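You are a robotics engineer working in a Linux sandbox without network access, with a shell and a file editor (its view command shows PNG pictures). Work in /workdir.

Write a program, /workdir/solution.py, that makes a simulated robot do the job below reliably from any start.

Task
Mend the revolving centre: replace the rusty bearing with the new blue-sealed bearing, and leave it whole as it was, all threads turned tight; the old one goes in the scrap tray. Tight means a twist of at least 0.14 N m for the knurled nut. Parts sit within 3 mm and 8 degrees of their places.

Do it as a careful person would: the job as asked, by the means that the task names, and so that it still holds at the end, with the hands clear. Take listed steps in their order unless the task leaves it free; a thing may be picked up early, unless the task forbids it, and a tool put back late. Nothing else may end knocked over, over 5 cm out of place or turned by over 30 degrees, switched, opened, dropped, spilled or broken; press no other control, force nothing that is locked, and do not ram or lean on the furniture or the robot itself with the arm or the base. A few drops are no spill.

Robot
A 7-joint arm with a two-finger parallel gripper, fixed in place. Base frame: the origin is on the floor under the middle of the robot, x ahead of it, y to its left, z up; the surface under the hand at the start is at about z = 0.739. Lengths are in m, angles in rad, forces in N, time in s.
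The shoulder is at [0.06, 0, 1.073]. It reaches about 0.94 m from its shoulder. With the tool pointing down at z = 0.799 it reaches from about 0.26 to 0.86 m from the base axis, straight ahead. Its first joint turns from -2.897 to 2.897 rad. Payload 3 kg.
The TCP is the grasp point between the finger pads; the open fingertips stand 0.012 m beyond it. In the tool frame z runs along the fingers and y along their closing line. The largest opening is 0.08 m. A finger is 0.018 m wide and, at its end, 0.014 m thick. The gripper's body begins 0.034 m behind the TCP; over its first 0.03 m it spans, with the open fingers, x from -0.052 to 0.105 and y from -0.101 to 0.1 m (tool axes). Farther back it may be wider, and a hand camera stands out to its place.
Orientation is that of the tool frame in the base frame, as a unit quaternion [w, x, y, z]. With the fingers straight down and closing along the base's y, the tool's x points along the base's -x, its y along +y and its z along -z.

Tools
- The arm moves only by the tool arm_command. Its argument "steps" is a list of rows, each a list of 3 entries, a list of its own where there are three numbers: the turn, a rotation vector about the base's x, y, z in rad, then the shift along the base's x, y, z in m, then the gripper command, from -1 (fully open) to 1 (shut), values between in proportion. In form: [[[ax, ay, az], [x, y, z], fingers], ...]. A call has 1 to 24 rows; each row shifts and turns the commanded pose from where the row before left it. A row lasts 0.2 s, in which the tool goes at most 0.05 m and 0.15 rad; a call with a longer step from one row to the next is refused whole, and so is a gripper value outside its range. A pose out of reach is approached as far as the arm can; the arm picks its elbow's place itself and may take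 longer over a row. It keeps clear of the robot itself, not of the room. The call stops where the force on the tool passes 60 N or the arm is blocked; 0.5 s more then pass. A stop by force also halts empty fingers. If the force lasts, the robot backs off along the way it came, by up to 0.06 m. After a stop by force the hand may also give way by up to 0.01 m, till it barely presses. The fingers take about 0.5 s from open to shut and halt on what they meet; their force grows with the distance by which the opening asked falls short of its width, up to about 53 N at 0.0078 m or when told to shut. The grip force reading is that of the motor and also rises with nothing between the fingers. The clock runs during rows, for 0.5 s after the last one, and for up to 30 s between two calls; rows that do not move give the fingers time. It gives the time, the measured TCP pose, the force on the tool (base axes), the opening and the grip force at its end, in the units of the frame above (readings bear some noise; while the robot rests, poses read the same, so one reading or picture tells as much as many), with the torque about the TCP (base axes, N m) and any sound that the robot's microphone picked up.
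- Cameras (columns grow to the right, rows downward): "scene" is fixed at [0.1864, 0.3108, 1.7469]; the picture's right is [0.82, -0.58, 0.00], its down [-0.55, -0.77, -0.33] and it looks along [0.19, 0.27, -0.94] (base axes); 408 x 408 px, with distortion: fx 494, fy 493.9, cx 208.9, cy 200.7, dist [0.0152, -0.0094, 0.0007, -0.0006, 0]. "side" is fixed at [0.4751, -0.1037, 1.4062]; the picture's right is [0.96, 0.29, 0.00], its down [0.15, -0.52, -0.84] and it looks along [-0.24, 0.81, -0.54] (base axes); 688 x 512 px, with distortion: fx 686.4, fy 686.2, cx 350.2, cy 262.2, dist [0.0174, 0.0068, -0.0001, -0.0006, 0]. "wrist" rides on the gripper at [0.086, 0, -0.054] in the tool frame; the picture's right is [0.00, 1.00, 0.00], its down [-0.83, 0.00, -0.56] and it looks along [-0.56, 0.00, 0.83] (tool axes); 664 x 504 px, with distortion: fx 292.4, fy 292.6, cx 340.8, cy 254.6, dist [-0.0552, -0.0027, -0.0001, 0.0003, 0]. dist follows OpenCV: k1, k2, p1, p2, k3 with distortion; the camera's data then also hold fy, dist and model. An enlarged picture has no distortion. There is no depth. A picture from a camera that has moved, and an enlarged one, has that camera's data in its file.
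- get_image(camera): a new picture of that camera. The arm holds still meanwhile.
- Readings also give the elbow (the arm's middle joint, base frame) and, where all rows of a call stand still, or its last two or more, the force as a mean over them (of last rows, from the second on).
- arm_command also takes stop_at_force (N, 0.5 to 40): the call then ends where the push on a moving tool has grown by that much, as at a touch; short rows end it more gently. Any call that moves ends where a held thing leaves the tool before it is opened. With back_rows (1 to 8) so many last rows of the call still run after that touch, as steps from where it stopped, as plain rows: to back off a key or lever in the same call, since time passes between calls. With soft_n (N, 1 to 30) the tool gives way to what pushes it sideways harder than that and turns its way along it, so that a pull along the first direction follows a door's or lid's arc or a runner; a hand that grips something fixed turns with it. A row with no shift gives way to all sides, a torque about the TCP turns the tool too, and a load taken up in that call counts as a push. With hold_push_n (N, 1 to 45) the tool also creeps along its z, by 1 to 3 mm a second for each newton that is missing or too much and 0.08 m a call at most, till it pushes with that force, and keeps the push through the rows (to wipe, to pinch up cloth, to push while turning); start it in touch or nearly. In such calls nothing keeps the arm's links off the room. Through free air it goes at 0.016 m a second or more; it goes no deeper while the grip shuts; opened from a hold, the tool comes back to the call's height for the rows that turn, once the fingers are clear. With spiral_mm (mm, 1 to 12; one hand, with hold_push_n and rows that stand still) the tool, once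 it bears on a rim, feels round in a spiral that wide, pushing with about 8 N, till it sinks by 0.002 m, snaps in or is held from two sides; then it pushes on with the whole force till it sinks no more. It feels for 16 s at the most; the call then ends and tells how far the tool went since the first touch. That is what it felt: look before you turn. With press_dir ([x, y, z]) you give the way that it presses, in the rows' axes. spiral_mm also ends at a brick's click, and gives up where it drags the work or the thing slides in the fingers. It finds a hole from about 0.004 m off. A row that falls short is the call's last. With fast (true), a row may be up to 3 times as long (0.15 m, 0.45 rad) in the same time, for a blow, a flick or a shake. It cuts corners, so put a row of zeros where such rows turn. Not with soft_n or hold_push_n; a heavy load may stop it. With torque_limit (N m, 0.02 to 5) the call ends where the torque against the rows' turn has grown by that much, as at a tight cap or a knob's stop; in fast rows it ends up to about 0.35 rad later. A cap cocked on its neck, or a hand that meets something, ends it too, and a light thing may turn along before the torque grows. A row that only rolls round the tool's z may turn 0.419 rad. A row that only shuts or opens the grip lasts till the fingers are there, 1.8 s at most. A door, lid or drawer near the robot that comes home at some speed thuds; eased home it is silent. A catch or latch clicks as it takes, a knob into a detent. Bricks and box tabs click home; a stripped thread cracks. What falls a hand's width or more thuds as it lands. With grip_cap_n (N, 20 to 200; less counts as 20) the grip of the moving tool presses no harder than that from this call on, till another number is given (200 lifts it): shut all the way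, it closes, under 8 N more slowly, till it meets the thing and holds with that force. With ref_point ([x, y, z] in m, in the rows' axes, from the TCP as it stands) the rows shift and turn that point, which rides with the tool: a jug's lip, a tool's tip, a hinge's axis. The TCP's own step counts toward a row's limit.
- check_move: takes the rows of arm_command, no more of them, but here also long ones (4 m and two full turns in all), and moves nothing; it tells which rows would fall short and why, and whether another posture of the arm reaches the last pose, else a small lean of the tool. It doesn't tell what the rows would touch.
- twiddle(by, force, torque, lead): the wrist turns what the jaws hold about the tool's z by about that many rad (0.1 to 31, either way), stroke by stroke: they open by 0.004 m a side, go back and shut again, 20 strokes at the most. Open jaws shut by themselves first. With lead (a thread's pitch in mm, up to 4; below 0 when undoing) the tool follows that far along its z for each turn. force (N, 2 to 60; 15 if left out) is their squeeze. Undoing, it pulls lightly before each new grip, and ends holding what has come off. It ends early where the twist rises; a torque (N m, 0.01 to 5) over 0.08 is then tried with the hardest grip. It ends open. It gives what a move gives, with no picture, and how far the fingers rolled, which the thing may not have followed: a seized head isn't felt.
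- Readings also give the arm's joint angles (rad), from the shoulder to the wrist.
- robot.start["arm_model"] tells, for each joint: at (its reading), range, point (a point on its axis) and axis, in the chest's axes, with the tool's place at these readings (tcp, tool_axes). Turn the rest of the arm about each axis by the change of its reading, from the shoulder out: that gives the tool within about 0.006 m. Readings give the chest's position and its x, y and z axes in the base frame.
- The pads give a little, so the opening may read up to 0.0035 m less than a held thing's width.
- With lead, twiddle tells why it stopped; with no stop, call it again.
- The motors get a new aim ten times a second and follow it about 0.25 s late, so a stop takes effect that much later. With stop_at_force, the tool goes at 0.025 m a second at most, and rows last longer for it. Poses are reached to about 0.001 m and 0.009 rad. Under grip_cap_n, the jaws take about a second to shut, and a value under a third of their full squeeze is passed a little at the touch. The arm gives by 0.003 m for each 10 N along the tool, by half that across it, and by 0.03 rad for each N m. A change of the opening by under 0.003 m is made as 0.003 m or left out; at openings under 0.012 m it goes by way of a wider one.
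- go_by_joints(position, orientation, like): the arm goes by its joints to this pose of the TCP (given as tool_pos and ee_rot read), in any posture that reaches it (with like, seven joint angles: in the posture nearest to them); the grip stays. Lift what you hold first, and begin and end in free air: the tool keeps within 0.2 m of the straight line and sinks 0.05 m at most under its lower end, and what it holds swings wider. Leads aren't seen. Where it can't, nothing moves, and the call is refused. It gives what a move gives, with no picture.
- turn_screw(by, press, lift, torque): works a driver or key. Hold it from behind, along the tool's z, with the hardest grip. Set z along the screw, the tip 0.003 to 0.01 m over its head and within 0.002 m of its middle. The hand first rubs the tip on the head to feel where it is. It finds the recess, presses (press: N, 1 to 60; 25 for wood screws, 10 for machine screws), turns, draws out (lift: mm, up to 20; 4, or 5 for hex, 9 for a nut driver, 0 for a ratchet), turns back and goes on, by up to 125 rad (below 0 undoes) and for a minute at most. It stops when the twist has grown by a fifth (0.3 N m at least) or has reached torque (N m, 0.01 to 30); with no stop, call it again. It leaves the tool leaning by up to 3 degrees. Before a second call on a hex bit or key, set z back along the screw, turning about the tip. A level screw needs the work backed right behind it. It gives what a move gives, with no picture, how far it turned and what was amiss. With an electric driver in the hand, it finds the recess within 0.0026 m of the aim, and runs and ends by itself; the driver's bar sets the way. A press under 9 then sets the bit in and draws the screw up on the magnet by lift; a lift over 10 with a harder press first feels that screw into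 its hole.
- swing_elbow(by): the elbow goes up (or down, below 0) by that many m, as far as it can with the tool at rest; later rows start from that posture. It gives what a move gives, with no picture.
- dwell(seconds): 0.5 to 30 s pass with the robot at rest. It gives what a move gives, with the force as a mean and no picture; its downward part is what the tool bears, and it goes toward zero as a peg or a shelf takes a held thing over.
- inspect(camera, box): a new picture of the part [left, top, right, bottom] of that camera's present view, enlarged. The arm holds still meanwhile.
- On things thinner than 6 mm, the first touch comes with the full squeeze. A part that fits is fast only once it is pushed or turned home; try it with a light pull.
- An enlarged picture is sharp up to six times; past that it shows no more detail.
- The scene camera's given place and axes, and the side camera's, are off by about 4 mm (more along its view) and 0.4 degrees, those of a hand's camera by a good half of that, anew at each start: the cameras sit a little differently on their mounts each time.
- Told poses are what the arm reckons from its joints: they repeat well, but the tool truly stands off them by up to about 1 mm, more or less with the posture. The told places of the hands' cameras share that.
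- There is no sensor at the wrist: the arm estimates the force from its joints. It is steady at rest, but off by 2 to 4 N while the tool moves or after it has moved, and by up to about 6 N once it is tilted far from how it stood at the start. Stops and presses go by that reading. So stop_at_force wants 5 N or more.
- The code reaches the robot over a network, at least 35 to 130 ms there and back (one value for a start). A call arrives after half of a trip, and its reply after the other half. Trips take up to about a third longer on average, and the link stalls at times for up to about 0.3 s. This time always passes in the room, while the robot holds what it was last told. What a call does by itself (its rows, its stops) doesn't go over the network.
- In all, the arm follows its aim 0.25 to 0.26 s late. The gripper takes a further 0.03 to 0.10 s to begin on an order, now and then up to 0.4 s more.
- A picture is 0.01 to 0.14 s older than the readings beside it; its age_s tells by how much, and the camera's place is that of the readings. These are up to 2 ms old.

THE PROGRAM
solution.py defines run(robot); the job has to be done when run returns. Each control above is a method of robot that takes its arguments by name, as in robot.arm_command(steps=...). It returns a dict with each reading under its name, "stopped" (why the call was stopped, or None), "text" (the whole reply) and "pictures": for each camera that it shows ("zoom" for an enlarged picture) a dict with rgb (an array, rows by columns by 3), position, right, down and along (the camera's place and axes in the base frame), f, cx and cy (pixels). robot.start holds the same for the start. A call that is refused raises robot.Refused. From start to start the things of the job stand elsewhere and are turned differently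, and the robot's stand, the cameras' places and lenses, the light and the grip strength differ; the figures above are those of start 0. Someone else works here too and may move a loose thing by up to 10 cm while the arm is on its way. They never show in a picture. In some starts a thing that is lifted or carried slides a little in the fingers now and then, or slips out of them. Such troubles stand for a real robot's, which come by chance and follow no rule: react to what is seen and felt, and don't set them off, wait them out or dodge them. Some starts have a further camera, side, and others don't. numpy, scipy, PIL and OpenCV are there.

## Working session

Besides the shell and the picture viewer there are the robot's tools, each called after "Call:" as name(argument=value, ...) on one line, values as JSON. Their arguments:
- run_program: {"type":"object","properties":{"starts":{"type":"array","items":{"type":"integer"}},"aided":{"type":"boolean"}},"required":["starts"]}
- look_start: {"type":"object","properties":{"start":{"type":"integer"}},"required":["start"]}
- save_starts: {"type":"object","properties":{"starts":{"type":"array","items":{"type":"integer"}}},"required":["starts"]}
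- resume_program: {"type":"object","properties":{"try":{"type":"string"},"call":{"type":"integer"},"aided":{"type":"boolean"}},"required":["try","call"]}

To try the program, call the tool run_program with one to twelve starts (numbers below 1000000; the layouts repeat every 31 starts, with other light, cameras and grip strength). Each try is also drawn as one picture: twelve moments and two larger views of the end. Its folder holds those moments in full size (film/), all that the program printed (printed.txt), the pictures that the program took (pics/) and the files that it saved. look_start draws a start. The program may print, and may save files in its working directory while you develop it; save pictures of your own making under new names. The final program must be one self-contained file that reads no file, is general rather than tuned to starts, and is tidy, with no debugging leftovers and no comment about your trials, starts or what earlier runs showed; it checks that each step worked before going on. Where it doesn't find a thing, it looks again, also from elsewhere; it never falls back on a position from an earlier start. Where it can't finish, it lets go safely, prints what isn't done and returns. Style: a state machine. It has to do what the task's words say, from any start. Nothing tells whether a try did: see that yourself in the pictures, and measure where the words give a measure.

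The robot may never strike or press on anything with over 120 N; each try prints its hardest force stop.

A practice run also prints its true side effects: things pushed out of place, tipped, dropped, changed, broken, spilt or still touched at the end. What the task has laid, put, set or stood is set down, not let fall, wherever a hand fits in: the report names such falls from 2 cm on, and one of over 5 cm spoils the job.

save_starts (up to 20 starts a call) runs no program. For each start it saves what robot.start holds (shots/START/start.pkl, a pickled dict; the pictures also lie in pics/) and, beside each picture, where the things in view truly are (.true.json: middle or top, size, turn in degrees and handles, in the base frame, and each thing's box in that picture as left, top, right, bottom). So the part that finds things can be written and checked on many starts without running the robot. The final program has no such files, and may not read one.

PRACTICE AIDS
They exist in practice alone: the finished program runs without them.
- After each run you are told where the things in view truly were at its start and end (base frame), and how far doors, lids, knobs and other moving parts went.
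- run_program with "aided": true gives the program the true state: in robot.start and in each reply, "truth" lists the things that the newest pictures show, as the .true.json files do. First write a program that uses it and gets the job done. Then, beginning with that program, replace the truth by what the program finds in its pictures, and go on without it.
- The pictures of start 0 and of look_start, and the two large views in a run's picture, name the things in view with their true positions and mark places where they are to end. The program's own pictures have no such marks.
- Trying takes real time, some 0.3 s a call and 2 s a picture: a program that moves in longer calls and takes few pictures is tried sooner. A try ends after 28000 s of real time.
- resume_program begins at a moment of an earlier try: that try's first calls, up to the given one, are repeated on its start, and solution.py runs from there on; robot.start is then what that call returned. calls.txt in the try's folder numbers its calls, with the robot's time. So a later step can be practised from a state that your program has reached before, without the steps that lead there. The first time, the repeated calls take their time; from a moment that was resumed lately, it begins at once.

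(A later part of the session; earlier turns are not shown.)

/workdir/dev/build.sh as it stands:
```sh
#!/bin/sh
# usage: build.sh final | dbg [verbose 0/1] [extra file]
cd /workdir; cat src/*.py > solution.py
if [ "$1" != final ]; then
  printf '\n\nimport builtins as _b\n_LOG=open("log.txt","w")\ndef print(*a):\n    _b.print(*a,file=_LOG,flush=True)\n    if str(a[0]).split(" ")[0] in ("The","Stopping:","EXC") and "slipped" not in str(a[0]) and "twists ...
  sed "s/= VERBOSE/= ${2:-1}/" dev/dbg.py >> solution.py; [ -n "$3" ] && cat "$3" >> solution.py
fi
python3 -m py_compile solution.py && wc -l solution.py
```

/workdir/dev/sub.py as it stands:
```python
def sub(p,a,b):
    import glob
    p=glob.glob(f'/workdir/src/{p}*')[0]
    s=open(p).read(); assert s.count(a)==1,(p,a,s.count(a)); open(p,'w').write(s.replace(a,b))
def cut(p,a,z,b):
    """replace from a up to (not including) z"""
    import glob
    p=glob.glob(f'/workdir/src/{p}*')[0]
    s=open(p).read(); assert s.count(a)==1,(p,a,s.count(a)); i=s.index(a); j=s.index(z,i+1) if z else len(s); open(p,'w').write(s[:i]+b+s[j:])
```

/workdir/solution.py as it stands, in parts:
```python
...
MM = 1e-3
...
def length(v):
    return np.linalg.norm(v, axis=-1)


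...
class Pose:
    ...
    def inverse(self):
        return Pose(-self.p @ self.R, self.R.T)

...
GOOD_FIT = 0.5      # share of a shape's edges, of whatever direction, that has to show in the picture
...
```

```bash
cd /workdir && cat src/50_job.py
```

```text
# --------------------------------------------------------------------------------------------- job

class Goal(Enum):
    PARKED = "take off the"
    SCRAPPED = "lay in the scrap tray the"
    FITTED = "fit the"


class State(Enum):
    SURVEY = auto()
    LOCATE = auto()
    SEARCH = auto()
    GRIP = auto()
    DRAG = auto()
    UNSCREW = auto()
    PULL_OFF = auto()
    SET_DOWN = auto()
    OFFER_UP = auto()
    PRESS_HOME = auto()
    RUN_DOWN = auto()
    TIGHTEN = auto()
    LET_GO = auto()
    SLIPPED = auto()
    WITHDRAW = auto()
    GIVE_UP = auto()
    DONE = auto()


STEPS = ([(part, Goal.PARKED) for part in (HEAD, NUT, RED, SPACER)] + [(RUSTY, Goal.SCRAPPED)]
         + [(part, Goal.FITTED) for part in (BLUE, SPACER, RED, NUT, HEAD)] + [(RUSTY, Goal.SCRAPPED)])
TRIES_PER_STEP = 20
ROUGH_TABLE = 0.739
# The camera to use; the hand's reach, its angle from the direction of the work, and its roll.
LOOKOUTS = [("wrist", 0.55, -0.1, 0.0), ("wrist", 0.55, 0.3, -0.3), ("scene", 0.38, -0.9, 0.0),
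            ("wrist", 0.42, 0.0, 0.0), ("wrist", 0.7, -0.25, 1.3), ("wrist", 0.7, 0.25, -1.3)]
NUT_PITCH = 1 * MM
NUT_TWIST = 0.14    # N m
TIGHT_CHECKS = 2    # the arm's estimate of the twist is rough
SEATED = 1.6 * MM


def leaning_poses(part, middle, most):
    """Poses of a part round its middle, with its axis up to so many degrees from the vertical."""
    tilts, count = ((15, 30, 50, 70, 90, 113), 72) if part is HEAD else ((15, 30, 50, 70, 90), 30)
    cones = [np.cos(tilt) * UP + np.sin(tilt) * circle(int(np.sin(tilt) * count) + 2)
             for tilt in np.radians(tilts) if tilt <= np.radians(most)]
    return [Pose(middle, swing(UP, axis)) @ Pose(-part.shape.middle) for axis in np.vstack([UP, *cones])]


def right_way_up(part, pose, up=UP):
    """Rings are alike on both faces: count the lower one as the foot."""
    if part is not HEAD and pose.axis @ up < 0:
        return pose @ Pose(part.shape.height * UP, turn([np.pi, 0, 0]))
    return pose


class Job:
    """The state machine. Each state is a method that does its work and returns the next state."""

    def __init__(self, robot):
        self.robot = robot
        self.arm = Arm(robot)
        self.eyes = Eyes(robot, self.arm)
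        self.bench = Bench()
        self.steps = list(STEPS)
        self.past = []          # the states so far, the present one last
        self.tries = 0
        self.hold = None        # pose of the held part in the tool frame
        self.ruled_out = []     # places that a search gave for the part in work and a closer look has disproved
        self.unloaded = self.arm.force  # the force reading when nothing pushed on the hand
        self.touched = set()    # the parts that the fingers have closed on
        self.laid_down = set()  # the parts that were set down, not let fall
        self.found_tight = 0    # how many times in a row the nut has been found tight

    @property
    def part(self):
        return self.steps[0][0]

    @property
    def goal(self):
        return self.steps[0][1]

    def run(self):
        state = State.SURVEY
        while state is not State.DONE:
            self.past.append(state)
            try:
                state = getattr(self, state.name.lower())()
            except Dropped:
                state = State.SLIPPED
            except Blocked:
                state = State.DONE if state is State.GIVE_UP else State.SEARCH
            except (Failure, ValueError, self.robot.Refused) as trouble:
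                print(f"Stopping: {trouble}")
                state = State.DONE if state is State.GIVE_UP else State.GIVE_UP
        for part, goal in dict.fromkeys(self.steps):
            print(f"Not done: {goal.value} {part.name}.")

    def count_try(self):
        self.tries += 1
        if self.tries > TRIES_PER_STEP:
            raise Failure(f"too many tries with the {self.part.name}")

    # ---- states

    def survey(self):
        """Find the fixture with the head on it, the tray, the leaflet and the new bearing."""
        bench = self.bench
        self.arm.set_jaws(0.05)
        if not any(self.eyes.calibrate() for camera in self.lookouts() if camera == "wrist"):
            raise Failure("the hand camera doesn't see the finger pads")
        self.arm.set_jaws(WIDE_OPEN)
        for camera in self.lookouts():
            view = self.eyes.look(camera=camera)
            bench.fixture = bench.fixture or self.find_fixture(view, camera)
            if bench.fixture is None:
                continue
            for part in (HEAD, NUT, RED, SPACER, RUSTY):
                bench.places[part] = Pose(bench.fixture.p + part.seat * UP)
            bench.tray = bench.tray or self.find_tray(view)
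            bench.leaflet = bench.leaflet or self.find_leaflet(view)
            bench.map_table(view)
            if BLUE not in bench.places:
                self.choose(BLUE, self.fits_lying(BLUE, bench.strays(BLUE), camera))
            if bench.tray and bench.leaflet and BLUE in bench.places and len(bench.bare_table) >= 2:
                break
        if bench.tray is None:
            raise Failure("the revolving centre or the scrap tray isn't to be seen")
        return State.LOCATE

    def locate(self):
        """Measure where the part in work is, and decide what it needs."""
        part, bench = self.part, self.bench
        self.count_try()
        before = bench.places.get(part)
        pose = self.measure(part)
        if pose is None:
            return State.SEARCH
        height = pose.p[2] - bench.table
        if self.goal is Goal.PARKED:
            done = abs(height) < 3 * MM and pose.tilt < 0.1 and length(pose.p - bench.fixture.p) > 0.12
        elif self.goal is Goal.SCRAPPED:
            done = part in self.laid_down and self.check_tray() and bench.in_tray(part, pose)
        else:
            done = bench.on_seat(part, pose) and height < part.seat + SEATED
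            if part is NUT and bench.on_seat(part, pose) and not (done and self.found_tight >= TIGHT_CHECKS):
                if height < part.seat + SEATED:
                    return State.TIGHTEN
                if self.past[-3] is not State.RUN_DOWN or before.p[2] - pose.p[2] > 0.5 * MM:
                    return State.RUN_DOWN
        if not done:
            return State.GRIP
        self.steps.pop(0)
        self.tries = 0
        return State.LOCATE if self.steps else State.WITHDRAW

    def search(self):
        """Look over the table, from one place after another, for the part in work and whatever has moved."""
        part, bench = self.part, self.bench
        self.count_try()
        unchecked = [other for other, pose in bench.places.items() if not bench.on_spindle(other, pose)]
        for camera in self.lookouts():
            view = self.eyes.look(camera=camera)
            if camera == "wrist":
                bench.tray = self.find_tray(view) or bench.tray
                bench.leaflet = self.find_leaflet(view) or bench.leaflet
            bench.map_table(view)
            for other in list(unchecked):
                spots = chain([bench.places[other](other.shape.middle)], bench.strays(other))
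                if self.choose(other, self.fits_lying(other, spots, camera)):
                    unchecked.remove(other)
            if self.hold:
                return State.SET_DOWN
            lying = self.fits_lying(part, chain(bench.strays(part), bench.nooks()), camera)
            if part in bench.places or self.choose(part, chain(self.fits_along_spindle(part, camera), lying)):
                return State.LOCATE
        if not self.ruled_out:
            raise Failure(f"the {part.name} isn't to be found")
        self.ruled_out = []
        return State.SEARCH

    def grip(self):
        part, arm, bench = self.part, self.arm, self.bench
        pose, grasp = bench.places[part], bench.plan_grasp(part)
        if grasp is None:
            return State.DRAG
        self.travel(grasp.pose.shifted(0.022 * UP), grasp.opening)
        arm.settle()
        if arm.feel(grasp.pose, 5 * MM) and length(arm.pose.p - grasp.pose.p) > 2.5 * MM:
            self.let_go()
            return State.SEARCH
        self.touched.add(part)
        self.laid_down.discard(part)
        self.unloaded = arm.force
        if not arm.shut(grasp.width):
            return State.LET_GO
        self.hold = arm.pose.inverse() @ right_way_up(part, bench.places.pop(part), -arm.pose.axis)
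        seen = self.measure_hold()
        if bench.on_spindle(part, pose):
            if not seen:
                return State.LET_GO
            if not bench.on_seat(part, pose):
                return State.PULL_OFF
            return State.UNSCREW if part is NUT else State.PRESS_HOME if self.goal is Goal.FITTED else State.PULL_OFF
        return State.OFFER_UP if self.goal is Goal.FITTED and self.held_square() else State.SET_DOWN

    def drag(self):
        """Draw a part that the fingers can't get round out into the open with one fingertip."""
        part, arm, bench = self.part, self.arm, self.bench
        for opening in (WIDE_OPEN, 0.024):
            plan = bench.plan_drag(part, opening)
            if plan:
                break
        else:
            if self.goal is Goal.SCRAPPED and bench.in_tray(part, bench.places[part]):
                print(f"The {part.name} stays in the scrap tray as it fell.")
                self.laid_down.add(part)
                return State.LOCATE
            raise Failure(f"the hand can't get at the {part.name}")
        hook, shift = plan
        self.travel(hook.shifted(0.012 * UP), opening)
        arm.settle()
        arm.feel(hook.shifted(-4.5 * MM * UP), 2 * MM)
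        start = arm.pose
        arm.feel(arm.aim.shifted(shift), 5 * MM, 15)
        bench.places[part] = bench.places[part].shifted((arm.pose.p - start.p) * FLAT)
        arm.move(arm.pose.shifted(0.04 * UP))
        return State.LOCATE

    def unscrew(self):
        """Undo the nut stroke by stroke, till it follows a light pull."""
        arm = self.arm
        self.found_tight = 0
        for _ in range(16):
            rise = (ROLL_RANGE[1] - roll_of(arm.aim)) / (2 * np.pi) * NUT_PITCH
            arm.roll_to(ROLL_RANGE[1])
            start, before = arm.aim, arm.pose.p[2]
            if self.held_height() > NUT.free - 2.5 * MM:
                arm.move(start.shifted(3.5 * MM * UP))
                if arm.pose.p[2] - before > 2 * MM:
                    return State.PULL_OFF
            arm.jaws, arm.held_width = NUT.width + 0.012, None
            arm.move(start.shifted(rise * UP * (self.held_height() < NUT.free)))
            arm.roll_to(ROLL_RANGE[0])
            if not arm.shut(NUT.width):
                break
        return State.LET_GO

    def pull_off(self):
        part, arm = self.part, self.arm
        if part is not NUT and not self.work_along(part.free):
            return State.LET_GO
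        if arm.feel(arm.aim.shifted((self.over_spindle() - self.held_height()) * UP), 5 * MM, 15):
            return State.LET_GO
        return State.SET_DOWN

    def set_down(self):
        """Rest the held part in the tray if it belongs there, else on a free place of the table."""
        part, arm, bench = self.part, self.arm, self.bench
        for _ in range(3):
            hand = self.plan_set_down()
            self.travel(hand.shifted((0.04 if part is RUSTY else 0.012) * UP))
            tray = bench.tray
            if part is not RUSTY or self.check_tray() and length(bench.tray.p - tray.p) < 0.012:
                break
        before = (arm.pose @ self.hold)(part.shape.hulls()[0])[:, 2].min()
        self.measure_hold()
        sunk = before - (arm.pose @ self.hold)(part.shape.hulls()[0])[:, 2].min()
        rest = hand.shifted((sunk - 1.5 * MM) * UP)
        for _ in range(2):
            arm.feel(rest)
            if arm.pose.p[2] - rest.p[2] < 6 * MM:
                self.laid_down.add(part)
                return State.LET_GO
        return State.SEARCH

    def offer_up(self):
        """Bring the held part over the spindle, line it up, and lower it to the start of its seat."""
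        part, arm = self.part, self.arm
        self.travel(self.lined_up(self.over_spindle()))
        if not (self.measure_hold() and self.held_square()):
            return State.SET_DOWN
        arm.move(self.lined_up(self.over_spindle() - 2 * MM))
        arm.settle()
        self.unloaded = arm.force
        arm.feel(self.lined_up(part.free - (1.5 * MM if part is NUT else 0)), 1.5 * MM if part is NUT else 3 * MM, 7)
        return State.LET_GO if part is NUT else State.PRESS_HOME

    def press_home(self):
        self.work_along(self.part.seat)
        return State.LET_GO

    def run_down(self):
        """Spin the nut down its thread with a light grip, to a little short of its seat."""
        arm, bench = self.arm, self.bench
        height = bench.places[NUT].p[2] - bench.table
        arm.set_jaws(NUT.width + 0.012)
        self.hold = Pose(NUT.grip * UP, turn([0, np.pi, 0]))
        while height > NUT.seat + 0.35 * NUT_PITCH:
            stroke = min(np.ptp(ROLL_RANGE), ((height - NUT.seat) / NUT_PITCH - 0.25) * 2 * np.pi)
            arm.roll_to(ROLL_RANGE[1])
            arm.move(hand_pose(bench.fixture.p + (height + NUT.grip) * UP, ROLL_RANGE[1]))
            if not arm.shut(NUT.width, 5 * MM):
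                break
            arm.move(arm.aim.shifted(-MM * UP))
            arm.roll_to(ROLL_RANGE[1] - stroke)
            arm.set_jaws(NUT.width + 0.012)
            height -= stroke / (2 * np.pi) * NUT_PITCH
        arm.roll_to(0.0)
        return State.LET_GO

    def tighten(self):
        """Turn the nut home. Then wind the wrist up against it, and measure the twist that letting go releases."""
        arm = self.arm
        arm.set_jaws(NUT.width + 0.008)
        arm.move(hand_pose(self.bench.fixture.p + (NUT.seat + NUT.grip) * UP, roll_of(arm.aim)))
        arm.settle()
        arm.twiddle(by=2 * np.pi, force=30, torque=2 * NUT_TWIST, lead=NUT_PITCH / MM)
        arm.roll_to(0.8)
        arm.roll_to(0.2)
        arm.shut(NUT.width)
        slack = arm.twist
        for _ in range(12):
            arm.roll_to(roll_of(arm.aim) - 0.015)
            if arm.twist - slack > 2 * NUT_TWIST:
                break
        wound = arm.twist
        arm.set_jaws(NUT.width + 0.012)
        tight = min(wound - slack, wound - arm.twist) > 1.15 * NUT_TWIST
        self.found_tight = self.found_tight + 1 if tight else 0
        return State.LET_GO

    def let_go(self):
        """Take the load off the hand, open it and draw it straight up, to where it has room to open wide."""
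        arm = self.arm
        if self.hold:
            arm.move(arm.pose)
            self.bench.places[self.part] = arm.pose @ self.hold
        self.hold = None
        arm.set_jaws(min(WIDE_OPEN, max(arm.opening, self.part.width) + 0.01))
        arm.move(arm.aim.shifted(0.044 * UP))
        return State.LOCATE

    def slipped(self):
        """The part has left the fingers: it is looked for under the hand first."""
        print(f"The {self.part.name} slipped out of the fingers.")
        if self.hold:
            self.bench.places[self.part] = self.bench.landing(self.part, self.arm.pose @ self.hold)
        self.hold = None
        return State.LET_GO

    def withdraw(self):
        next(self.lookouts())
        print("The revolving centre is mended.")
        return State.DONE

    def give_up(self):
        """Rest what the hand holds on whatever is under it, let go and draw back."""
        arm = self.arm
        arm.held_width = None
        if self.hold:
            arm.feel(arm.aim.shifted(-self.held_height() * UP))
            self.let_go()
        next(self.lookouts())
        return State.DONE

    # ---- moving

    def travel(self, goal, opening=None):
        """Take the hand, and what it holds, over the things on the table to a pose. It feels its way down."""
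        arm, bench = self.arm, self.bench
        arm.jaws = opening or arm.jaws
        *way, over, _ = bench.way(arm.aim, goal, opening or arm.opening, self.load())
        low = goal.raised_to(min(over.p[2], bench.table + OVER_PARTS))
        stopped = arm.move(*way, over, low) or low.p[2] > goal.p[2] and arm.feel(goal, 5 * MM, 12)
        if stopped == "out of reach":
            bench.too_far.append(goal)
        if stopped:
            raise Blocked

    def lookouts(self):
        """Stand the arm so that a camera has the table in view, and name it; in one way after another."""
        arm, bench = self.arm, self.bench
        scene = View(self.eyes.lenses["scene"])
        middle = azimuth(bench.fixture.p if bench.fixture else scene.on_level(scene.middle, ROUGH_TABLE))
        for camera, reach, aside, roll in LOOKOUTS:
            hand = hand_pose(SHOULDER + reach * heading(min(middle + aside, MAST[0])) - 0.015 * UP, roll)
            if bench.fixture and arm.pose.p[2] < hand.p[2] - 0.03:
                arm.move(*bench.way(arm.aim, hand, arm.opening, self.load()))
            arm.swing_to(hand)
            yield camera

    def load(self):
        return [self.hold(self.part.shape.hulls()[0])] if self.hold else []

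    def held_height(self):
        return (self.arm.pose @ self.hold).p[2] - self.bench.table

    def held_square(self):
        """Whether the part sits in the hand as it must to go onto the spindle."""
        return self.hold.tilt < 0.07 and abs(self.hold.p[0]) < 5 * MM and abs(self.hold.p[2] - self.part.grip) < 5 * MM

    def over_spindle(self):
        """Height at which the foot of the held part is clear of the spindle and what is on it."""
        return (NUT.seat + NUT.shape.height if self.part is HEAD else SPINDLE.height) + 7 * MM

    def lined_up(self, height):
        """The pose of the hand that has the held part upright on the spindle's axis, at this height."""
        hand = hand_pose(self.bench.fixture.p)
        hand = hand.turned(swing((hand @ self.hold).axis, UP), hand.p)
        return hand.shifted(self.bench.fixture.p + height * UP - (hand @ self.hold).p)

    def work_along(self, height):
        """Ease the held part up or down its seat. Twisting it to and fro keeps the force low; it ends twisted back."""
        arm = self.arm
        way = 1 if height > self.part.seat else -1
        marks = [self.held_height()]
        for _ in range(40):
            load = arm.force - self.unloaded
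            against, left = -way * load[2], way * (height - marks[-1])
            there, twisted = left < 0.7 * MM and (way > 0 or against > 9), roll_of(arm.aim) > 0.2
            if there and not twisted:
                return True
            if not there and (left < -1.5 * MM or len(marks) > 5 and way * (marks[-1] - marks[-6]) < MM):
                break
            step = 0.0 if there else np.clip((16 - against) * 0.3 * MM, 0, 4 * MM)
            give = 0.08 * MM * (load - np.clip(load, -4, 4)) * FLAT
            twist = turn((-0.55 if twisted else 0.55) * UP)
            swerve = arm.pose.turned(twist, (arm.pose @ self.hold).p).p - arm.pose.p
            goal = Pose(arm.aim.p + swerve + give + way * step * UP, twist @ arm.aim.R)
            if arm.follow(between(arm.aim, goal, 0.01)):
                break
            marks.append(self.held_height())
        return False

    # ---- looking

    def find_fixture(self, view, camera):
        """The green thing that has the head standing on it."""
        green = view.coloured("green")
        spots = view.blobs(green, ROUGH_TABLE + 0.015, 0.07, 0.2)
        for spot in sorted(spots, key=lambda spot: length(spot - SHOULDER))[:3]:
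            guesses = [Pose(spot - 0.015 * UP, turn(yaw * UP)) for yaw in np.arange(0, np.pi, 0.25)]
            covers = [hull + HEAD.seat * UP for hull in HEAD.shape.hulls()]
            rough = match_colour(view, green, FIXTURE.hulls()[:2], guesses, covers)
            if rough.score < 0.55:
                continue
            head = Pose(rough.pose.p + HEAD.seat * UP)
            close = self.eyes.look(head(HEAD.shape.middle), 0.06, camera)
            fit = match(HEAD.shape, close, [head], grid(0.02, 0.02, 0.018), [0.01] * 3 + [0] * 3)
            if fit.score > 0.5:
                found = Pose(fit.pose.p - HEAD.seat * UP, rough.pose.R)
                return Pose(found.p, match_colour(view, green, FIXTURE.hulls()[:2], [found], covers).pose.R)
        return None

    def find_tray(self, view):
        red = view.coloured("red")
        spots = view.blobs(red, self.bench.table + 0.03, 0.1, 0.3)
        for _ in range(2):
            guesses = [Pose(spot * FLAT + self.bench.table * UP, turn(yaw * UP))
                       for spot, yaw in product(spots, np.arange(0, np.pi, 0.25))]
            fit = match_colour(view, red, [TRAY_HULL], guesses)
            spots = [fit.pose.p] if fit.pose else []
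        return fit.pose if fit.score > 0.65 else None

    def find_leaflet(self, view):
        """The leaflet, which faces the robot more or less, is known by its green drawings."""
        green, middle = view.coloured("green"), LEAFLET_GREENS[0].mean(0)
        guesses = [Pose(spot, turn((azimuth(spot) - yaw) * UP)) @ Pose(-middle) for yaw in np.arange(0.3, 2.8, 0.07)
                   for spot in view.blobs(green, self.bench.table + middle[2], 0.07, 0.2)
                   if 0.09 < length(spot - self.bench.fixture.p) < 0.38]
        fit = match_colour(view, green, LEAFLET_GREENS, guesses, [LEAFLET_DISC])
        return fit.pose if fit.score > 0.5 else None

    def check_tray(self):
        """Find the tray again from where the hand is."""
        tray = self.find_tray(self.eyes.look())
        self.bench.tray = tray or self.bench.tray
        return tray is not None

    def fits_lying(self, part, spots, camera):
        """Look closely at one spot after another for a part that may lie in any way."""
        shape = part.shape
        poses = leaning_poses(part, np.zeros(3), 180)
        levels = [self.bench.table - pose(shape.hulls()[0])[:, 2].min() for pose in poses]
        for spot in spots:
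            if self.eyes.box(camera, spot, shape.size):
                view = self.eyes.look(spot, shape.size + 0.022, camera)
                guesses = [pose.shifted(view.on_level(view.project(spot), z)) for pose, z in zip(poses, levels)]
                yield view, match(shape, view, guesses, grid(0.024, 0.024, 0), LOOSE)

    def fits_along_spindle(self, part, camera):
        """Look for a part anywhere along the spindle, square or askew."""
        half = (NUT.seat + NUT.shape.height - part.seat) / 2
        middle = self.bench.fixture.p + (part.seat + half) * UP + part.shape.middle
        view = self.eyes.look(middle, part.shape.size + half + 0.005, camera)
        guesses = leaning_poses(part, middle, 30)
        yield view, match(self.bench.shape_at(part, guesses[0]), view, guesses, grid(0.006, 0.006, half), LOOSE)

    def fits_near_by(self, part, pose, persist):
        """Go near to where a part should be and look at it from one side after another."""
        bench, middle = self.bench, pose(part.shape.middle)
        for hand in bench.viewpoints(part, pose):
            self.travel(hand, WIDE_OPEN)
            view = self.eyes.look(middle, part.shape.size + 0.012)
            if bench.on_spindle(part, pose):
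                fit = self.match_on_spindle(part, view, Pose(bench.fixture.p * FLAT + pose.p[2] * UP))
            else:
                fit = match(part.shape, view, [pose, Pose(middle * FLAT + bench.table * UP)], NEAR_BY, LOOSE)
            yield view, fit
            if fit.score < 0.25 and not persist:
                return

    def choose(self, part, fits, enough=SURE_FIT):
        """Note the best plausible fit as the part's place; one that is good enough ends the looking."""
        best = Fit(None, GOOD_FIT)
        for view, fit in fits:
            pose = right_way_up(part, fit.pose)
            if fit.score > best.score and self.plausible(part, pose, view):
                best = Fit(pose, fit.score)
            if best.score > enough:
                break
        if best.pose:
            self.bench.places[part] = best.pose
        return best.pose

    def plausible(self, part, pose, view):
        """Whether the place is possible, hasn't been disproved, and shows a blue seal only if it should."""
        shape = part.shape
        if part is self.part and any(length(spot - pose(shape.middle)) < 0.01 for spot in self.ruled_out):
            return False
        face = shape.height * (pose.local(view.camera.p)[2] > 0) * UP
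        blue = view.lookup(view.coloured("blue"), pose(0.75 * shape.radius * circle(24) + face)).mean()
        return self.bench.possible(part, pose) and (blue > 0.2) == (part is BLUE)

    def measure(self, part):
        """Measure a part's pose from near by. Forgets its place if it isn't there."""
        believed = self.bench.places.get(part)
        if believed is None:
            return None
        searched = self.past[-2] is State.SEARCH
        pose = self.choose(part, self.fits_near_by(part, believed, searched), SURE_FIT if searched else GOOD_FIT)
        if pose:
            self.ruled_out = []
        else:
            del self.bench.places[part]
            self.ruled_out += [believed(part.shape.middle)] if searched else []
        return pose

    def match_on_spindle(self, part, view, guess):
        """Fit a part near the spindle's axis. One that is still untouched also corrects the spindle's place."""
        bench, shape = self.bench, self.bench.shape_at(part, guess)
        tilt = 0.01 if part in self.touched else 0.0
        fit = match(shape, view, [guess], NEAR_BY, [0.01, 0.01, 0.01, tilt, tilt, 0])
        if part in self.touched and fit.score < SURE_FIT:
            askew = match(shape, view, leaning_poses(part, guess(shape.middle), 30), grid(0.006, 0.006, 0.009), LOOSE)
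            if askew.score > fit.score + 0.12 and askew.pose.tilt > 0.05:
                return askew
        if part is NUT:
            # Its knurled outline tells its distance poorly, but its thread centres it.
            centred = match(shape, view, [guess], grid(0, 0, 0.009, 0.5 * MM), [1e-4, 1e-4, 0.01, 0, 0, 0])
            return centred if centred.score > fit.score - 0.12 else fit
        if part not in self.touched and fit.score > GOOD_FIT:
            error = fit.pose.p - part.seat * UP - bench.fixture.p
            bench.fixture = bench.fixture.shifted(error if part is HEAD else 0.6 * error.clip(-2 * MM, 2 * MM))
        return fit

    def measure_hold(self):
        """Measure how the part sits between the fingers."""
        held = self.arm.pose @ self.hold
        shape = self.bench.shape_at(self.part, held)
        view = self.eyes.look(held(shape.middle), shape.size + 0.008)
        pitch = np.arctan2(self.hold.axis[0], self.hold.axis[2])
        square = Pose(self.hold.p * [1, 0, 1], turn([0, pitch, 0]))
        guesses = [view.tool @ square.turned(turn([0, by, 0]), 8 * MM * UP) for by in np.arange(-4, 5) * 0.07]
        fit = match(shape, view, guesses, grid(0.009, 0, 0.009, MM) @ view.tool.R.T, [0.01, 3e-4, 0.01, 0.003, 0.1, 0])
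        if fit.score > GOOD_FIT:
            self.hold = view.tool.inverse() @ fit.pose
        return fit.score > GOOD_FIT

    def plan_set_down(self):
        arm, bench = self.arm, self.bench
        if self.part is RUSTY:
            spots = bench.tray(np.array(sorted(grid(0.024, 0.012, 0, 0.012), key=length)) + TRAY_FLOOR * UP)
        else:
            spots = bench.parking_spots(self.part, arm.pose.p)[:30:3]
        hand = bench.plan_set_down(self.part, self.hold, arm.opening + 0.012, spots, roll_of(arm.aim))
        if hand is None:
            raise Failure(f"there is no room to set the {self.part.name} down")
        return hand


def run(robot):
    Job(robot).run()
```

```bash
cd /workdir && cat src/30_arm.py src/40_bench.py
```

```text
# --------------------------------------------------------------------------------------------- arm

SHOULDER = np.array([0.06, 0.0, 1.073])
UPPER_ARM, FOREARM, WRIST_OFFSET, HAND_LENGTH = 0.3266, 0.3928, 0.088, 0.2069
ROLL_RANGE = (-1.6, 3.0)    # usable yaw of the hand, counted from the direction of the arm
MAST = (1.85, 3.0)          # directions of the arm between which the robot's camera mast is in its way
WIDE_OPEN = 0.08


def azimuth(point):
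    return np.arctan2(point[1] - SHOULDER[1], point[0] - SHOULDER[0])


def hand_pose(position, roll=0.0, lean=0.0):
    """Fingers down. With no roll the camera is on the robot's side; a positive lean lifts it."""
    return Pose(position, turn((azimuth(position) + roll) * UP) @ turn([0, np.pi + lean, 0]))


def roll_of(pose):
    closing = swing(pose.axis, -UP) @ pose.R[:, 1]
    return wrap(np.arctan2(-closing[0], closing[1]) - azimuth(pose.p), np.mean(ROLL_RANGE))


def within_reach(pose):
    """Whether the arm, elbow up, takes this pose without stretching out or straightening its wrist."""
    forearm = heading(azimuth(pose.p))
    for _ in range(4):
        across = unit(forearm - (forearm @ pose.axis) * pose.axis)
        span = pose.p - HAND_LENGTH * pose.axis - WRIST_OFFSET * across - SHOULDER
        bend = np.arccos(min(1.0, (span @ span + FOREARM ** 2 - UPPER_ARM ** 2) / (2 * length(span) * FOREARM)))
        forearm = turn(bend * unit(np.cross(UP, span))) @ unit(span)
    roll = wrap(np.arctan2(-across @ pose.R[:, 1], -across @ pose.R[:, 0]), np.mean(ROLL_RANGE))
    return (0.28 < length(span) < 0.71 and -0.6 < forearm @ pose.axis < 0.93
            and ROLL_RANGE[0] - 0.2 < roll < ROLL_RANGE[1] + 0.3)


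def between(start, goal, step, turn_step=0.14):
    """Poses on the way to a goal; the hand leans over evenly and rolls the way round that the wrist can."""
    lean, last_lean = (turn_vector(swing(-UP, pose.axis)) for pose in (start, goal))
    yaw = roll_of(goal) + azimuth(goal.p) - roll_of(start) - azimuth(start.p)
    count = int(max(length(goal.p - start.p) / step, (length(last_lean - lean) + abs(yaw)) / turn_step)) + 1
    return [Pose(start.p + s * (goal.p - start.p),
                 turn(lean + s * (last_lean - lean)) @ turn(s * yaw * UP) @ turn(-lean) @ start.R)
            for s in np.arange(1, count + 1) / count]


class Arm:
    """Moves the hand. pose is where it is; aim is where it would be if nothing pushed on it."""

    def __init__(self, robot):
        self.robot = robot
        self.read(robot.start)
        self.aim = self.pose
        self.jaws = WIDE_OPEN
        self.held_width = None

    def read(self, reply):
        w, x, y, z = reply["ee_rot"]
        self.pose = Pose(reply["tool_pos"], Rotation.from_quat([x, y, z, w]).as_matrix())
        self.force = np.array(reply["force"], float)
        self.twist = reply["torque"][2]
        self.opening = reply["opening"]

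    def follow(self, poses, **options):
        """Go through the poses, one a row. Returns why the arm stopped early, or None."""
        stopped = None
        while poses and not stopped:
            rows = []
            for pose in poses[:24]:
                rows.append([turn_vector(pose.R @ self.aim.R.T).round(6).tolist(),
                             (pose.p - self.aim.p).round(6).tolist(), 1 - 2 * float(self.jaws) / WIDE_OPEN])
                self.aim = pose
            reply = self.robot.arm_command(steps=rows, **options)
            self.read(reply)
            poses, stopped = poses[24:], reply["stopped"]
            if not stopped and "out of reach" in reply["text"] and length(self.pose.p - self.aim.p) > 3 * MM:
                stopped = "out of reach"
        if stopped:
            self.aim = self.pose
        self.check_hold(stopped)
        return stopped

    def check_hold(self, stopped):
        if self.held_width and (self.opening < self.held_width - 5 * MM or "left the tool" in (stopped or "")):
            self.held_width = None
            raise Dropped

    def go_by_joints(self, goal):
        """In free air: go to a pose with the elbow up. Tells whether there was a way."""
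        x, y, z, w = Rotation.from_matrix(goal.R).as_quat().tolist()
        like = [float(azimuth(goal.p)), 0.1, 0.0, 2.0, 0.0, 1.0, -float(roll_of(goal))]
        try:
            reply = self.robot.go_by_joints(position=goal.p.tolist(), orientation=[w, x, y, z], like=like)
        except self.robot.Refused:
            return False
        self.read(reply)
        self.aim = self.pose
        self.check_hold(reply["stopped"])
        return True

    def swing_to(self, goal):
        """Go to a pose high over the table. From behind the mast, the hand passes close to the shoulder."""
        if self.go_by_joints(goal):
            return
        if wrap(azimuth(self.pose.p), 1.0) > MAST[0]:
            for reach, angle in ((0.4, MAST[1]), (0.15, MAST[1]), (0.15, azimuth(goal.p))):
                self.go_by_joints(hand_pose(SHOULDER + reach * heading(angle) + 0.18 * UP))
        if not self.go_by_joints(goal):
            self.move(goal)
            self.go_by_joints(goal)

    def move(self, *goals):
        poses = [self.aim]
        for goal in goals:
            if goal is goals[-1] or length(goal.p - poses[-1].p) > 1e-4 or not np.allclose(goal.R, poses[-1].R):
                poses += between(poses[-1], goal, 0.025 if self.held_width else 0.045)
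        return self.follow(poses[1:] + poses[-1:])

    def feel(self, goal, step=3 * MM, force=8):
        """Go slowly toward a goal, but stop at a touch."""
        return self.follow(between(self.aim, goal, step), stop_at_force=force)

    def settle(self):
        """In free air: take out the last error of the pose."""
        goal = self.aim
        for _ in range(4):
            shift, spin = goal.p - self.pose.p, turn_vector(goal.R @ self.pose.R.T)
            if length(shift * [1, 1, 0.5]) < 0.5 * MM and length(spin) < 0.008 or length(shift) > 0.02:
                break
            self.follow([Pose(goal.p + 0.7 * shift, turn(0.7 * spin) @ goal.R)])
            self.aim = goal

    def roll_to(self, roll):
        """Spin the upright hand about its own axis."""
        by = roll - roll_of(self.aim)
        count = int(abs(by) / 0.4) + 1
        self.follow([self.aim.turned(turn(by * k / count * UP), self.aim.p) for k in range(1, count + 1)])

    def set_jaws(self, opening):
        self.held_width = None
        if self.jaws != opening:
            self.jaws = opening
            self.follow([self.aim])

    def shut(self, width, squeeze=WIDE_OPEN):
        """Close on something of this width; tells whether it is there."""
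        self.set_jaws(max(0.0, width - squeeze))
        if -4.5 * MM < self.opening - width < 2 * MM:
            self.held_width = self.opening
        return self.held_width is not None

    def twiddle(self, **options):
        self.read(self.robot.twiddle(**options))
        self.aim, self.jaws, self.held_width = self.pose, self.opening, None


# ------------------------------------------------------------------------------------------- bench

Grasp = namedtuple("Grasp", "pose width opening")
OVER_PARTS = 0.1    # height of the TCP at which the fingers clear any part that stands on the table


class Bench:
    """What is known about the things on the table, and the plans that follow from it."""

    def __init__(self):
        self.fixture = None     # the origin lies on the table, under the spindle
        self.tray = None
        self.leaflet = None
        self.places = {}        # poses of the parts that are neither held nor lost
        self.bare_table = []    # views, each with its mask of bare table
        self.too_far = []       # poses that the arm has failed to reach

    @property
    def table(self):
        return self.fixture.p[2]

    def things(self, but=None):
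        things = [(FIXTURE, self.fixture), (SPINDLE, self.fixture), (TRAY_WALLS, self.tray),
                  (LEAFLET, self.leaflet and self.leaflet @ LEAFLET_SHEET)]
        things += [(part.shape, pose) for part, pose in self.places.items() if part is not but]
        return [(shape, pose) for shape, pose in things if pose is not None]

    def on_spindle(self, part, pose):
        offset = pose.p - self.fixture.p
        centred = length(offset[:2]) < 0.45 * part.shape.radius
        return centred and pose.tilt < 0.6 and part.seat - 6 * MM < offset[2] < 120 * MM

    def shape_at(self, part, pose):
        """A part's shape, with the spindle in it if that is where it is."""
        if self.on_spindle(part, pose):
            return part.shape.on_shaft(self.table + SPINDLE.height - pose.p[2])
        return part.shape

    def on_seat(self, part, pose):
        """Whether a part sits square on the spindle, at the start of its seat or farther down."""
        return self.on_spindle(part, pose) and pose.tilt < 0.1 and pose.p[2] < self.table + part.free + 1.5 * MM

    def in_tray(self, part, pose):
        x, y, z = self.tray.local(pose(part.shape.middle))
        return abs(x) < 0.05 and abs(y) < 0.035 and z < 0.02 and pose.tilt < 0.15

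    def landing(self, part, pose):
        """Where a part comes to rest if it falls straight down."""
        if length((pose.p - self.fixture.p)[:2]) < 8 * MM:
            rest = part.seat if part in (HEAD, SPACER) else min(part.free, pose.p[2] - self.table)
            return Pose(self.fixture.p + rest * UP)
        return Pose(pose.p * FLAT + self.table * UP)

    def distance(self, points, but=None):
        """Distance of each point from the nearest thing, one part left aside."""
        return np.min([shape.distance(pose.local(points)) for shape, pose in self.things(but)], 0)

    def possible(self, part, pose):
        """Whether a part can rest like this: on the spindle, on the table or against a thing, but not in one."""
        middle = pose(part.shape.middle)
        lowest = pose(part.shape.hulls()[0])[:, 2].min() - self.table
        if length((pose.p - self.fixture.p)[:2]) < 0.015:
            return self.on_spindle(part, pose)
        others = np.array([place(other.shape.middle) for other, place in self.places.items() if other is not part])
        if len(others) and part.shape.distance(pose.local(others)).min() < 0:
            return False
        gap = self.distance(middle[None], but=part)[0]
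        return gap > -5 * MM and (abs(lowest) < 0.015 or 0 < lowest < 0.08 and gap < part.shape.size + 0.005)

    def room(self, hand, opening, but=None):
        """Clearance of the hand's body, which is known less well, or of its fingers if that is less."""
        body = hand(BODY_POINTS)
        fingers = self.distance(hand(both_fingers(FINGER_POINTS, opening)), but).min()
        above = body[:, 2].min() - self.table - 4 * MM
        if min(fingers, above) < 0:
            return min(fingers, above)
        return min(fingers, above, self.distance(body, but).min() - 4 * MM)

    def reachable(self, hand):
        return within_reach(hand) and not any(
            length((hand.p - pose.p)[:2]) < 0.01 and length(turn_vector(hand.R @ pose.R.T)) < 0.08
            for pose in self.too_far)

    def way(self, start, goal, opening, load=()):
        """The lowest way between two poses that passes over everything; load: points that the hand holds."""
        points = np.vstack([BODY_POINTS[::2], both_fingers(FINGER_POINTS, opening), *load])
        level = min(start.p[2], goal.p[2])
        if length((goal.p - start.p)[:2]) > 0.05:
            level = max(level, self.table + OVER_PARTS)
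        if length((goal.p - start.p)[:2]) > 5 * MM or length(turn_vector(goal.R @ start.R.T)) > 0.06:
            while level < self.table + 0.24 and any(
                    self.distance(pose(points)).min() < 5 * MM or pose(points)[:, 2].min() < self.table + 5 * MM
                    for pose in between(start.raised_to(level), goal.raised_to(level), 0.012)):
                level += 8 * MM
        return [start.raised_to(level), goal.raised_to(level), goal]

    def map_table(self, view):
        """Note where a view shows bare table: the smooth patch that reaches round the fixture."""
        steep = np.hypot(*view.gradient(1.0))
        smooth = (steep < max(60.0, 6 * np.percentile(steep, 25))) & ~view.hidden
        smooth = cv2.erode(smooth.astype(np.uint8), None)
        _, labels, stats, _ = cv2.connectedComponentsWithStats(smooth, connectivity=4)
        around = self.fixture.p + grid(0.25, 0.25, 0, 0.01)
        largest = 1 + np.argsort(-stats[1:, cv2.CC_STAT_AREA])[:5]
        bare = labels == max(largest, key=lambda label: view.lookup(labels == label, around).sum())
        bare = cv2.morphologyEx(bare.astype(np.uint8), cv2.MORPH_CLOSE, np.ones((7, 7))) > 0
        self.bare_table.append((view, bare))

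    def strays(self, part):
        """Places where the last view of the table shows edges of all directions that no other thing accounts for."""
        view, bare = self.bare_table[-1]
        table = bare.astype(np.uint8)
        odd = (cv2.fillConvexPoly(table, cv2.convexHull(cv2.findNonZero(table)), 1) > 0) & ~view.hidden
        for shape, pose in self.things(but=part):
            odd &= ~view.silhouette(shape.hulls(), pose, 3)
        gx, gy = view.gradient(1.0)
        weight, blur = odd / (gx * gx + gy * gy + 300 ** 2), 0.6 * part.shape.size * view.scale(self.fixture.p)
        xx, xy, yy = (cv2.GaussianBlur(weight * g, (0, 0), blur) for g in (gx * gx, gx * gy, gy * gy))
        spots = self.fixture.p + grid(0.7, 0.7, 0, 6 * MM) + part.shape.size / 2 * UP
        strength = view.lookup((xx + yy) / 2 - np.hypot((xx - yy) / 2, xy), spots)
        for _ in range(6):
            if strength.max() > 0.02:
                spot = spots[np.argmax(strength)]
                strength[length(spots - spot) < 0.03] = 0
                yield spot

    def nooks(self):
        """Places in the tray and round the fixture, where a part doesn't stand out from the table."""
        return [*self.tray(np.array(list(product((-35, 0, 35), (-18, 18), [12]))) * MM),
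                *self.fixture(([65, 55, 0] * circle(10) + 15 * UP) * MM)]

    def viewpoints(self, part, pose):
        """Poses of the hand from which its camera sees a part from near by."""
        top = pose(part.shape.middle) * FLAT + pose(part.shape.hulls()[0])[:, 2].max() * UP
        if self.on_spindle(part, pose):
            over = self.fixture.p * FLAT + max(top[2] + 0.025, self.table + SPINDLE.height + 0.02) * UP
            yield from (hand_pose(over, roll) for roll in (0.0, 1.0, -1.0))
            return
        for roll in (0.0, 1.0, -1.0, 2.0, 2.9):
            hands = (hand_pose(top + rise * UP - back * heading(azimuth(top)), roll)
                     for rise, back in product((0.035, 0.07, 0.11, 0.17), (0, 0.03, 0.06, 0.09, 0.13, -0.05))
                     if abs(back) < rise)
            hand = next((hand for hand in hands if self.reachable(hand) and self.room(hand, WIDE_OPEN) > 0.012), None)
            if hand:
                yield hand

    def grasps(self, part, pose):
        """Ways to take a loose part across its diameter, as (cost, pose of the hand, width)."""
        lowest = pose(part.shape.hulls()[0])[:, 2].min()
        middle = pose(0.035 * UP if part is HEAD else part.shape.middle)
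        if pose.tilt < 0.1:
            rolls = np.arange(ROLL_RANGE[0], ROLL_RANGE[1] + 0.3, 0.2)
        else:
            along = np.arctan2(pose.axis[1], pose.axis[0]) - azimuth(middle)
            rolls = wrap(along + np.array([0, np.pi]), np.mean(ROLL_RANGE))
        for roll, lean, aside in product(rolls, np.arange(-7, 8) * 0.1, (0, 4 * MM, -4 * MM)):
            hand = hand_pose(middle, roll, lean)
            pitch = np.arctan2(pose.axis @ hand.R[:, 0], -pose.axis @ hand.axis)
            width, depth = part.width, part.grip - pose.local(middle)[2]
            if part is not HEAD:
                pitch = wrap(2 * pitch) / 2
            elif abs(pitch) > 0.08:
                width, depth = 2 * part.shape.radius, 7 * MM
            over_floor = (9 * MM * abs(np.sin(lean)) + aside * np.sin(lean) + lowest + MM - middle[2]) / np.cos(lean)
            depth = max(depth, FINGERTIP + over_floor)
            cost = (pitch if pitch > 0 else -1.7 * pitch) + 0.03 * abs(roll) + 60 * abs(aside)
            yield cost, hand @ Pose([-aside, 0, -depth]), width

    def plan_grasp(self, part):
        """The squarest grasp that has room, or None."""
        pose = self.places[part]
        if self.on_spindle(part, pose) and pose.tilt < 0.1:
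            return Grasp(hand_pose(pose(part.grip * UP)), part.width, part.width + 0.014)
        best, lowest_cost = None, np.inf
        for cost, hand, width in sorted(self.grasps(part, pose), key=lambda grasp: grasp[0]):
            if cost >= lowest_cost:
                break
            if not self.reachable(hand) or part.shape.distance(pose.local(hand(BODY_POINTS))).min() < 2 * MM:
                continue
            for play, penalty in ((0.016, 0.0), (0.007, 0.05)):
                room = self.room(hand, width + play, part)
                total = cost + penalty + 40 * max(0.0, 8 * MM - room)
                if room > 0.5 * MM and total < lowest_cost:
                    best, lowest_cost = Grasp(hand, width, width + play), total
        return best

    def plan_drag(self, part, opening):
        """A pose of the hand with the edge of a fingertip in a part's bore, and a shift to more room."""
        pose = self.places[part]
        middle = pose(part.shape.middle)
        top = middle + UP / max(2 * np.cos(pose.tilt) / part.shape.height, np.sin(pose.tilt) / part.shape.radius)
        edge = np.array([9 * MM, opening / 2 + 7 * MM, -FINGERTIP])
        hooks = [hand_pose(top, roll, lean) @ Pose(edge * [np.sign(lean), side, 1])
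                 for roll, lean, side in product(np.arange(*ROLL_RANGE, 0.2), (-0.35, -0.22, 0.22, 0.35), (-1, 1))]

        def room(hand):
            return min(self.room(hand, opening, part), 0.01) if self.reachable(hand) else -1.0

        def ease(shift):
            gaps = self.distance(np.linspace(middle, middle + shift, 6), part)
            if gaps[1:].min() < min(gaps[0], part.shape.radius):
                return -1.0
            return min(gaps[-1], 0.08) - max(0.0, length((middle + shift - SHOULDER)[:2]) - 0.76)

        hooks = sorted((hook for hook in hooks if room(hook) > MM), key=room, reverse=True)
        shifts = [shift for shift in (*0.05 * circle(16), *0.025 * circle(16)) if ease(shift) > ease(0 * shift)]
        return next(((hook, shift) for shift, hook in product(sorted(shifts, key=ease, reverse=True), hooks[:20])
                     if all(room(hook.shifted(share * shift)) > MM for share in (1, 0.66, 0.33))), None)

    def bare_share(self, spots, radius):
        """For each spot, how much of the table round it has been seen bare."""
        patch = spots[:, None] + radius * np.vstack([circle(16), 0.5 * circle(8), np.zeros(3)])
        return np.any([view.lookup(mask, patch) for view, mask in self.bare_table], 0).mean(1)

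    def parking_spots(self, part, near):
        """Free places on the table where the hand can work from any side, near and roomy ones first."""
        spots = self.fixture.p + grid(0.4, 0.4, 0, 0.02)
        reach = length((spots - SHOULDER)[:, :2])
        free = (self.bare_share(spots, 0.05) == 1) & (0.45 < reach) & (reach < 0.73)
        free &= (length(spots - self.fixture.p) > 0.145) & (azimuth(spots.T) < MAST[0] - 0.15)
        free &= self.distance(spots + 0.01 * UP) > part.shape.radius + 0.045
        for other, pose in self.places.items():
            if HEAD in (part, other):
                free &= length((spots - pose.p)[:, :2]) > 0.15
        if part is HEAD:
            free &= length(spots - self.tray.p) > 0.16
        spots = spots[free]
        return spots[np.argsort(length((spots - near)[:, :2]) - 0.3 * self.bare_share(spots, 0.2))]

    def plan_set_down(self, part, hold, opening, spots, roll):
        """A pose of the hand that rests the held part, as upright as it can, on one of the spots."""
        pitch = np.arctan2(hold.axis[0], -hold.axis[2])
        rolls = sorted(np.r_[roll, np.arange(*ROLL_RANGE, 0.3)], key=lambda r: abs(r - roll))
        reaching = sorted(np.linspace(-0.52, 0.52, 14), key=abs)
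        for lean in (*np.linspace(pitch, 0, int(abs(pitch) / 0.08) + 1), *reaching):
            for spot, r in product(spots, rolls):
                hand = hand_pose(spot, r, lean)
                held = hand @ hold
                rim = min(held(part.shape.hulls()[0]), key=lambda point: point[2])
                righted = held.turned(swing(held.axis, UP), rim)
                if 0.72 < held.axis[2] < 0.99 and part.shape.distance(righted.local(hand(BODY_POINTS))).min() < 0:
                    break
                hand = hand.shifted(spot - held(part.shape.middle) * FLAT - rim * UP)
                tips = hand(both_fingers(FINGER_POINTS, opening))[:, 2].min()
                hand = hand.shifted(max(0.0, spot[2] - tips) * UP)
                if hand(BODY_POINTS)[:, 2].min() < self.table + 5 * MM:
                    break
                if self.reachable(hand) and self.room(hand.shifted(4 * MM * UP), opening) > 3 * MM:
                    return hand
        return None
```

```bash
cd /workdir && cp -r src /tmp/src_v7_pre && python3 - <<'E'
import sys; sys.path.insert(0,'dev')
from sub import sub
sub('50','''        if fit.score > GOOD_FIT:
            self.hold = view.tool.inverse() @ fit.pose
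        return fit.score > GOOD_FIT
''','''        seen = fit.score > (FAINT_FIT if length(fit.pose.p - held.p) < 1.5 * MM else GOOD_FIT)
        if seen:
            self.hold = view.tool.inverse() @ fit.pose
        return seen
''')
sub('20','''SURE_FIT = 0.65
''','''SURE_FIT = 0.65
FAINT_FIT = 0.3     # enough where the fit only confirms what was expected
''')
sub('20','return fit.score > 0.55','return fit.score > GOOD_FIT')
E
dev/build.sh final; grep -n "pickle\|open(\|builtins\|truth" solution.py; awk 'length>120' solution.py; python3 -m pyflakes solution.py 2>/dev/null; tail -5 solution.py; cp solution.py /tmp/solution_final_c.py
```

```text
1489 solution.py
        return hand


def run(robot):
    Job(robot).run()
```

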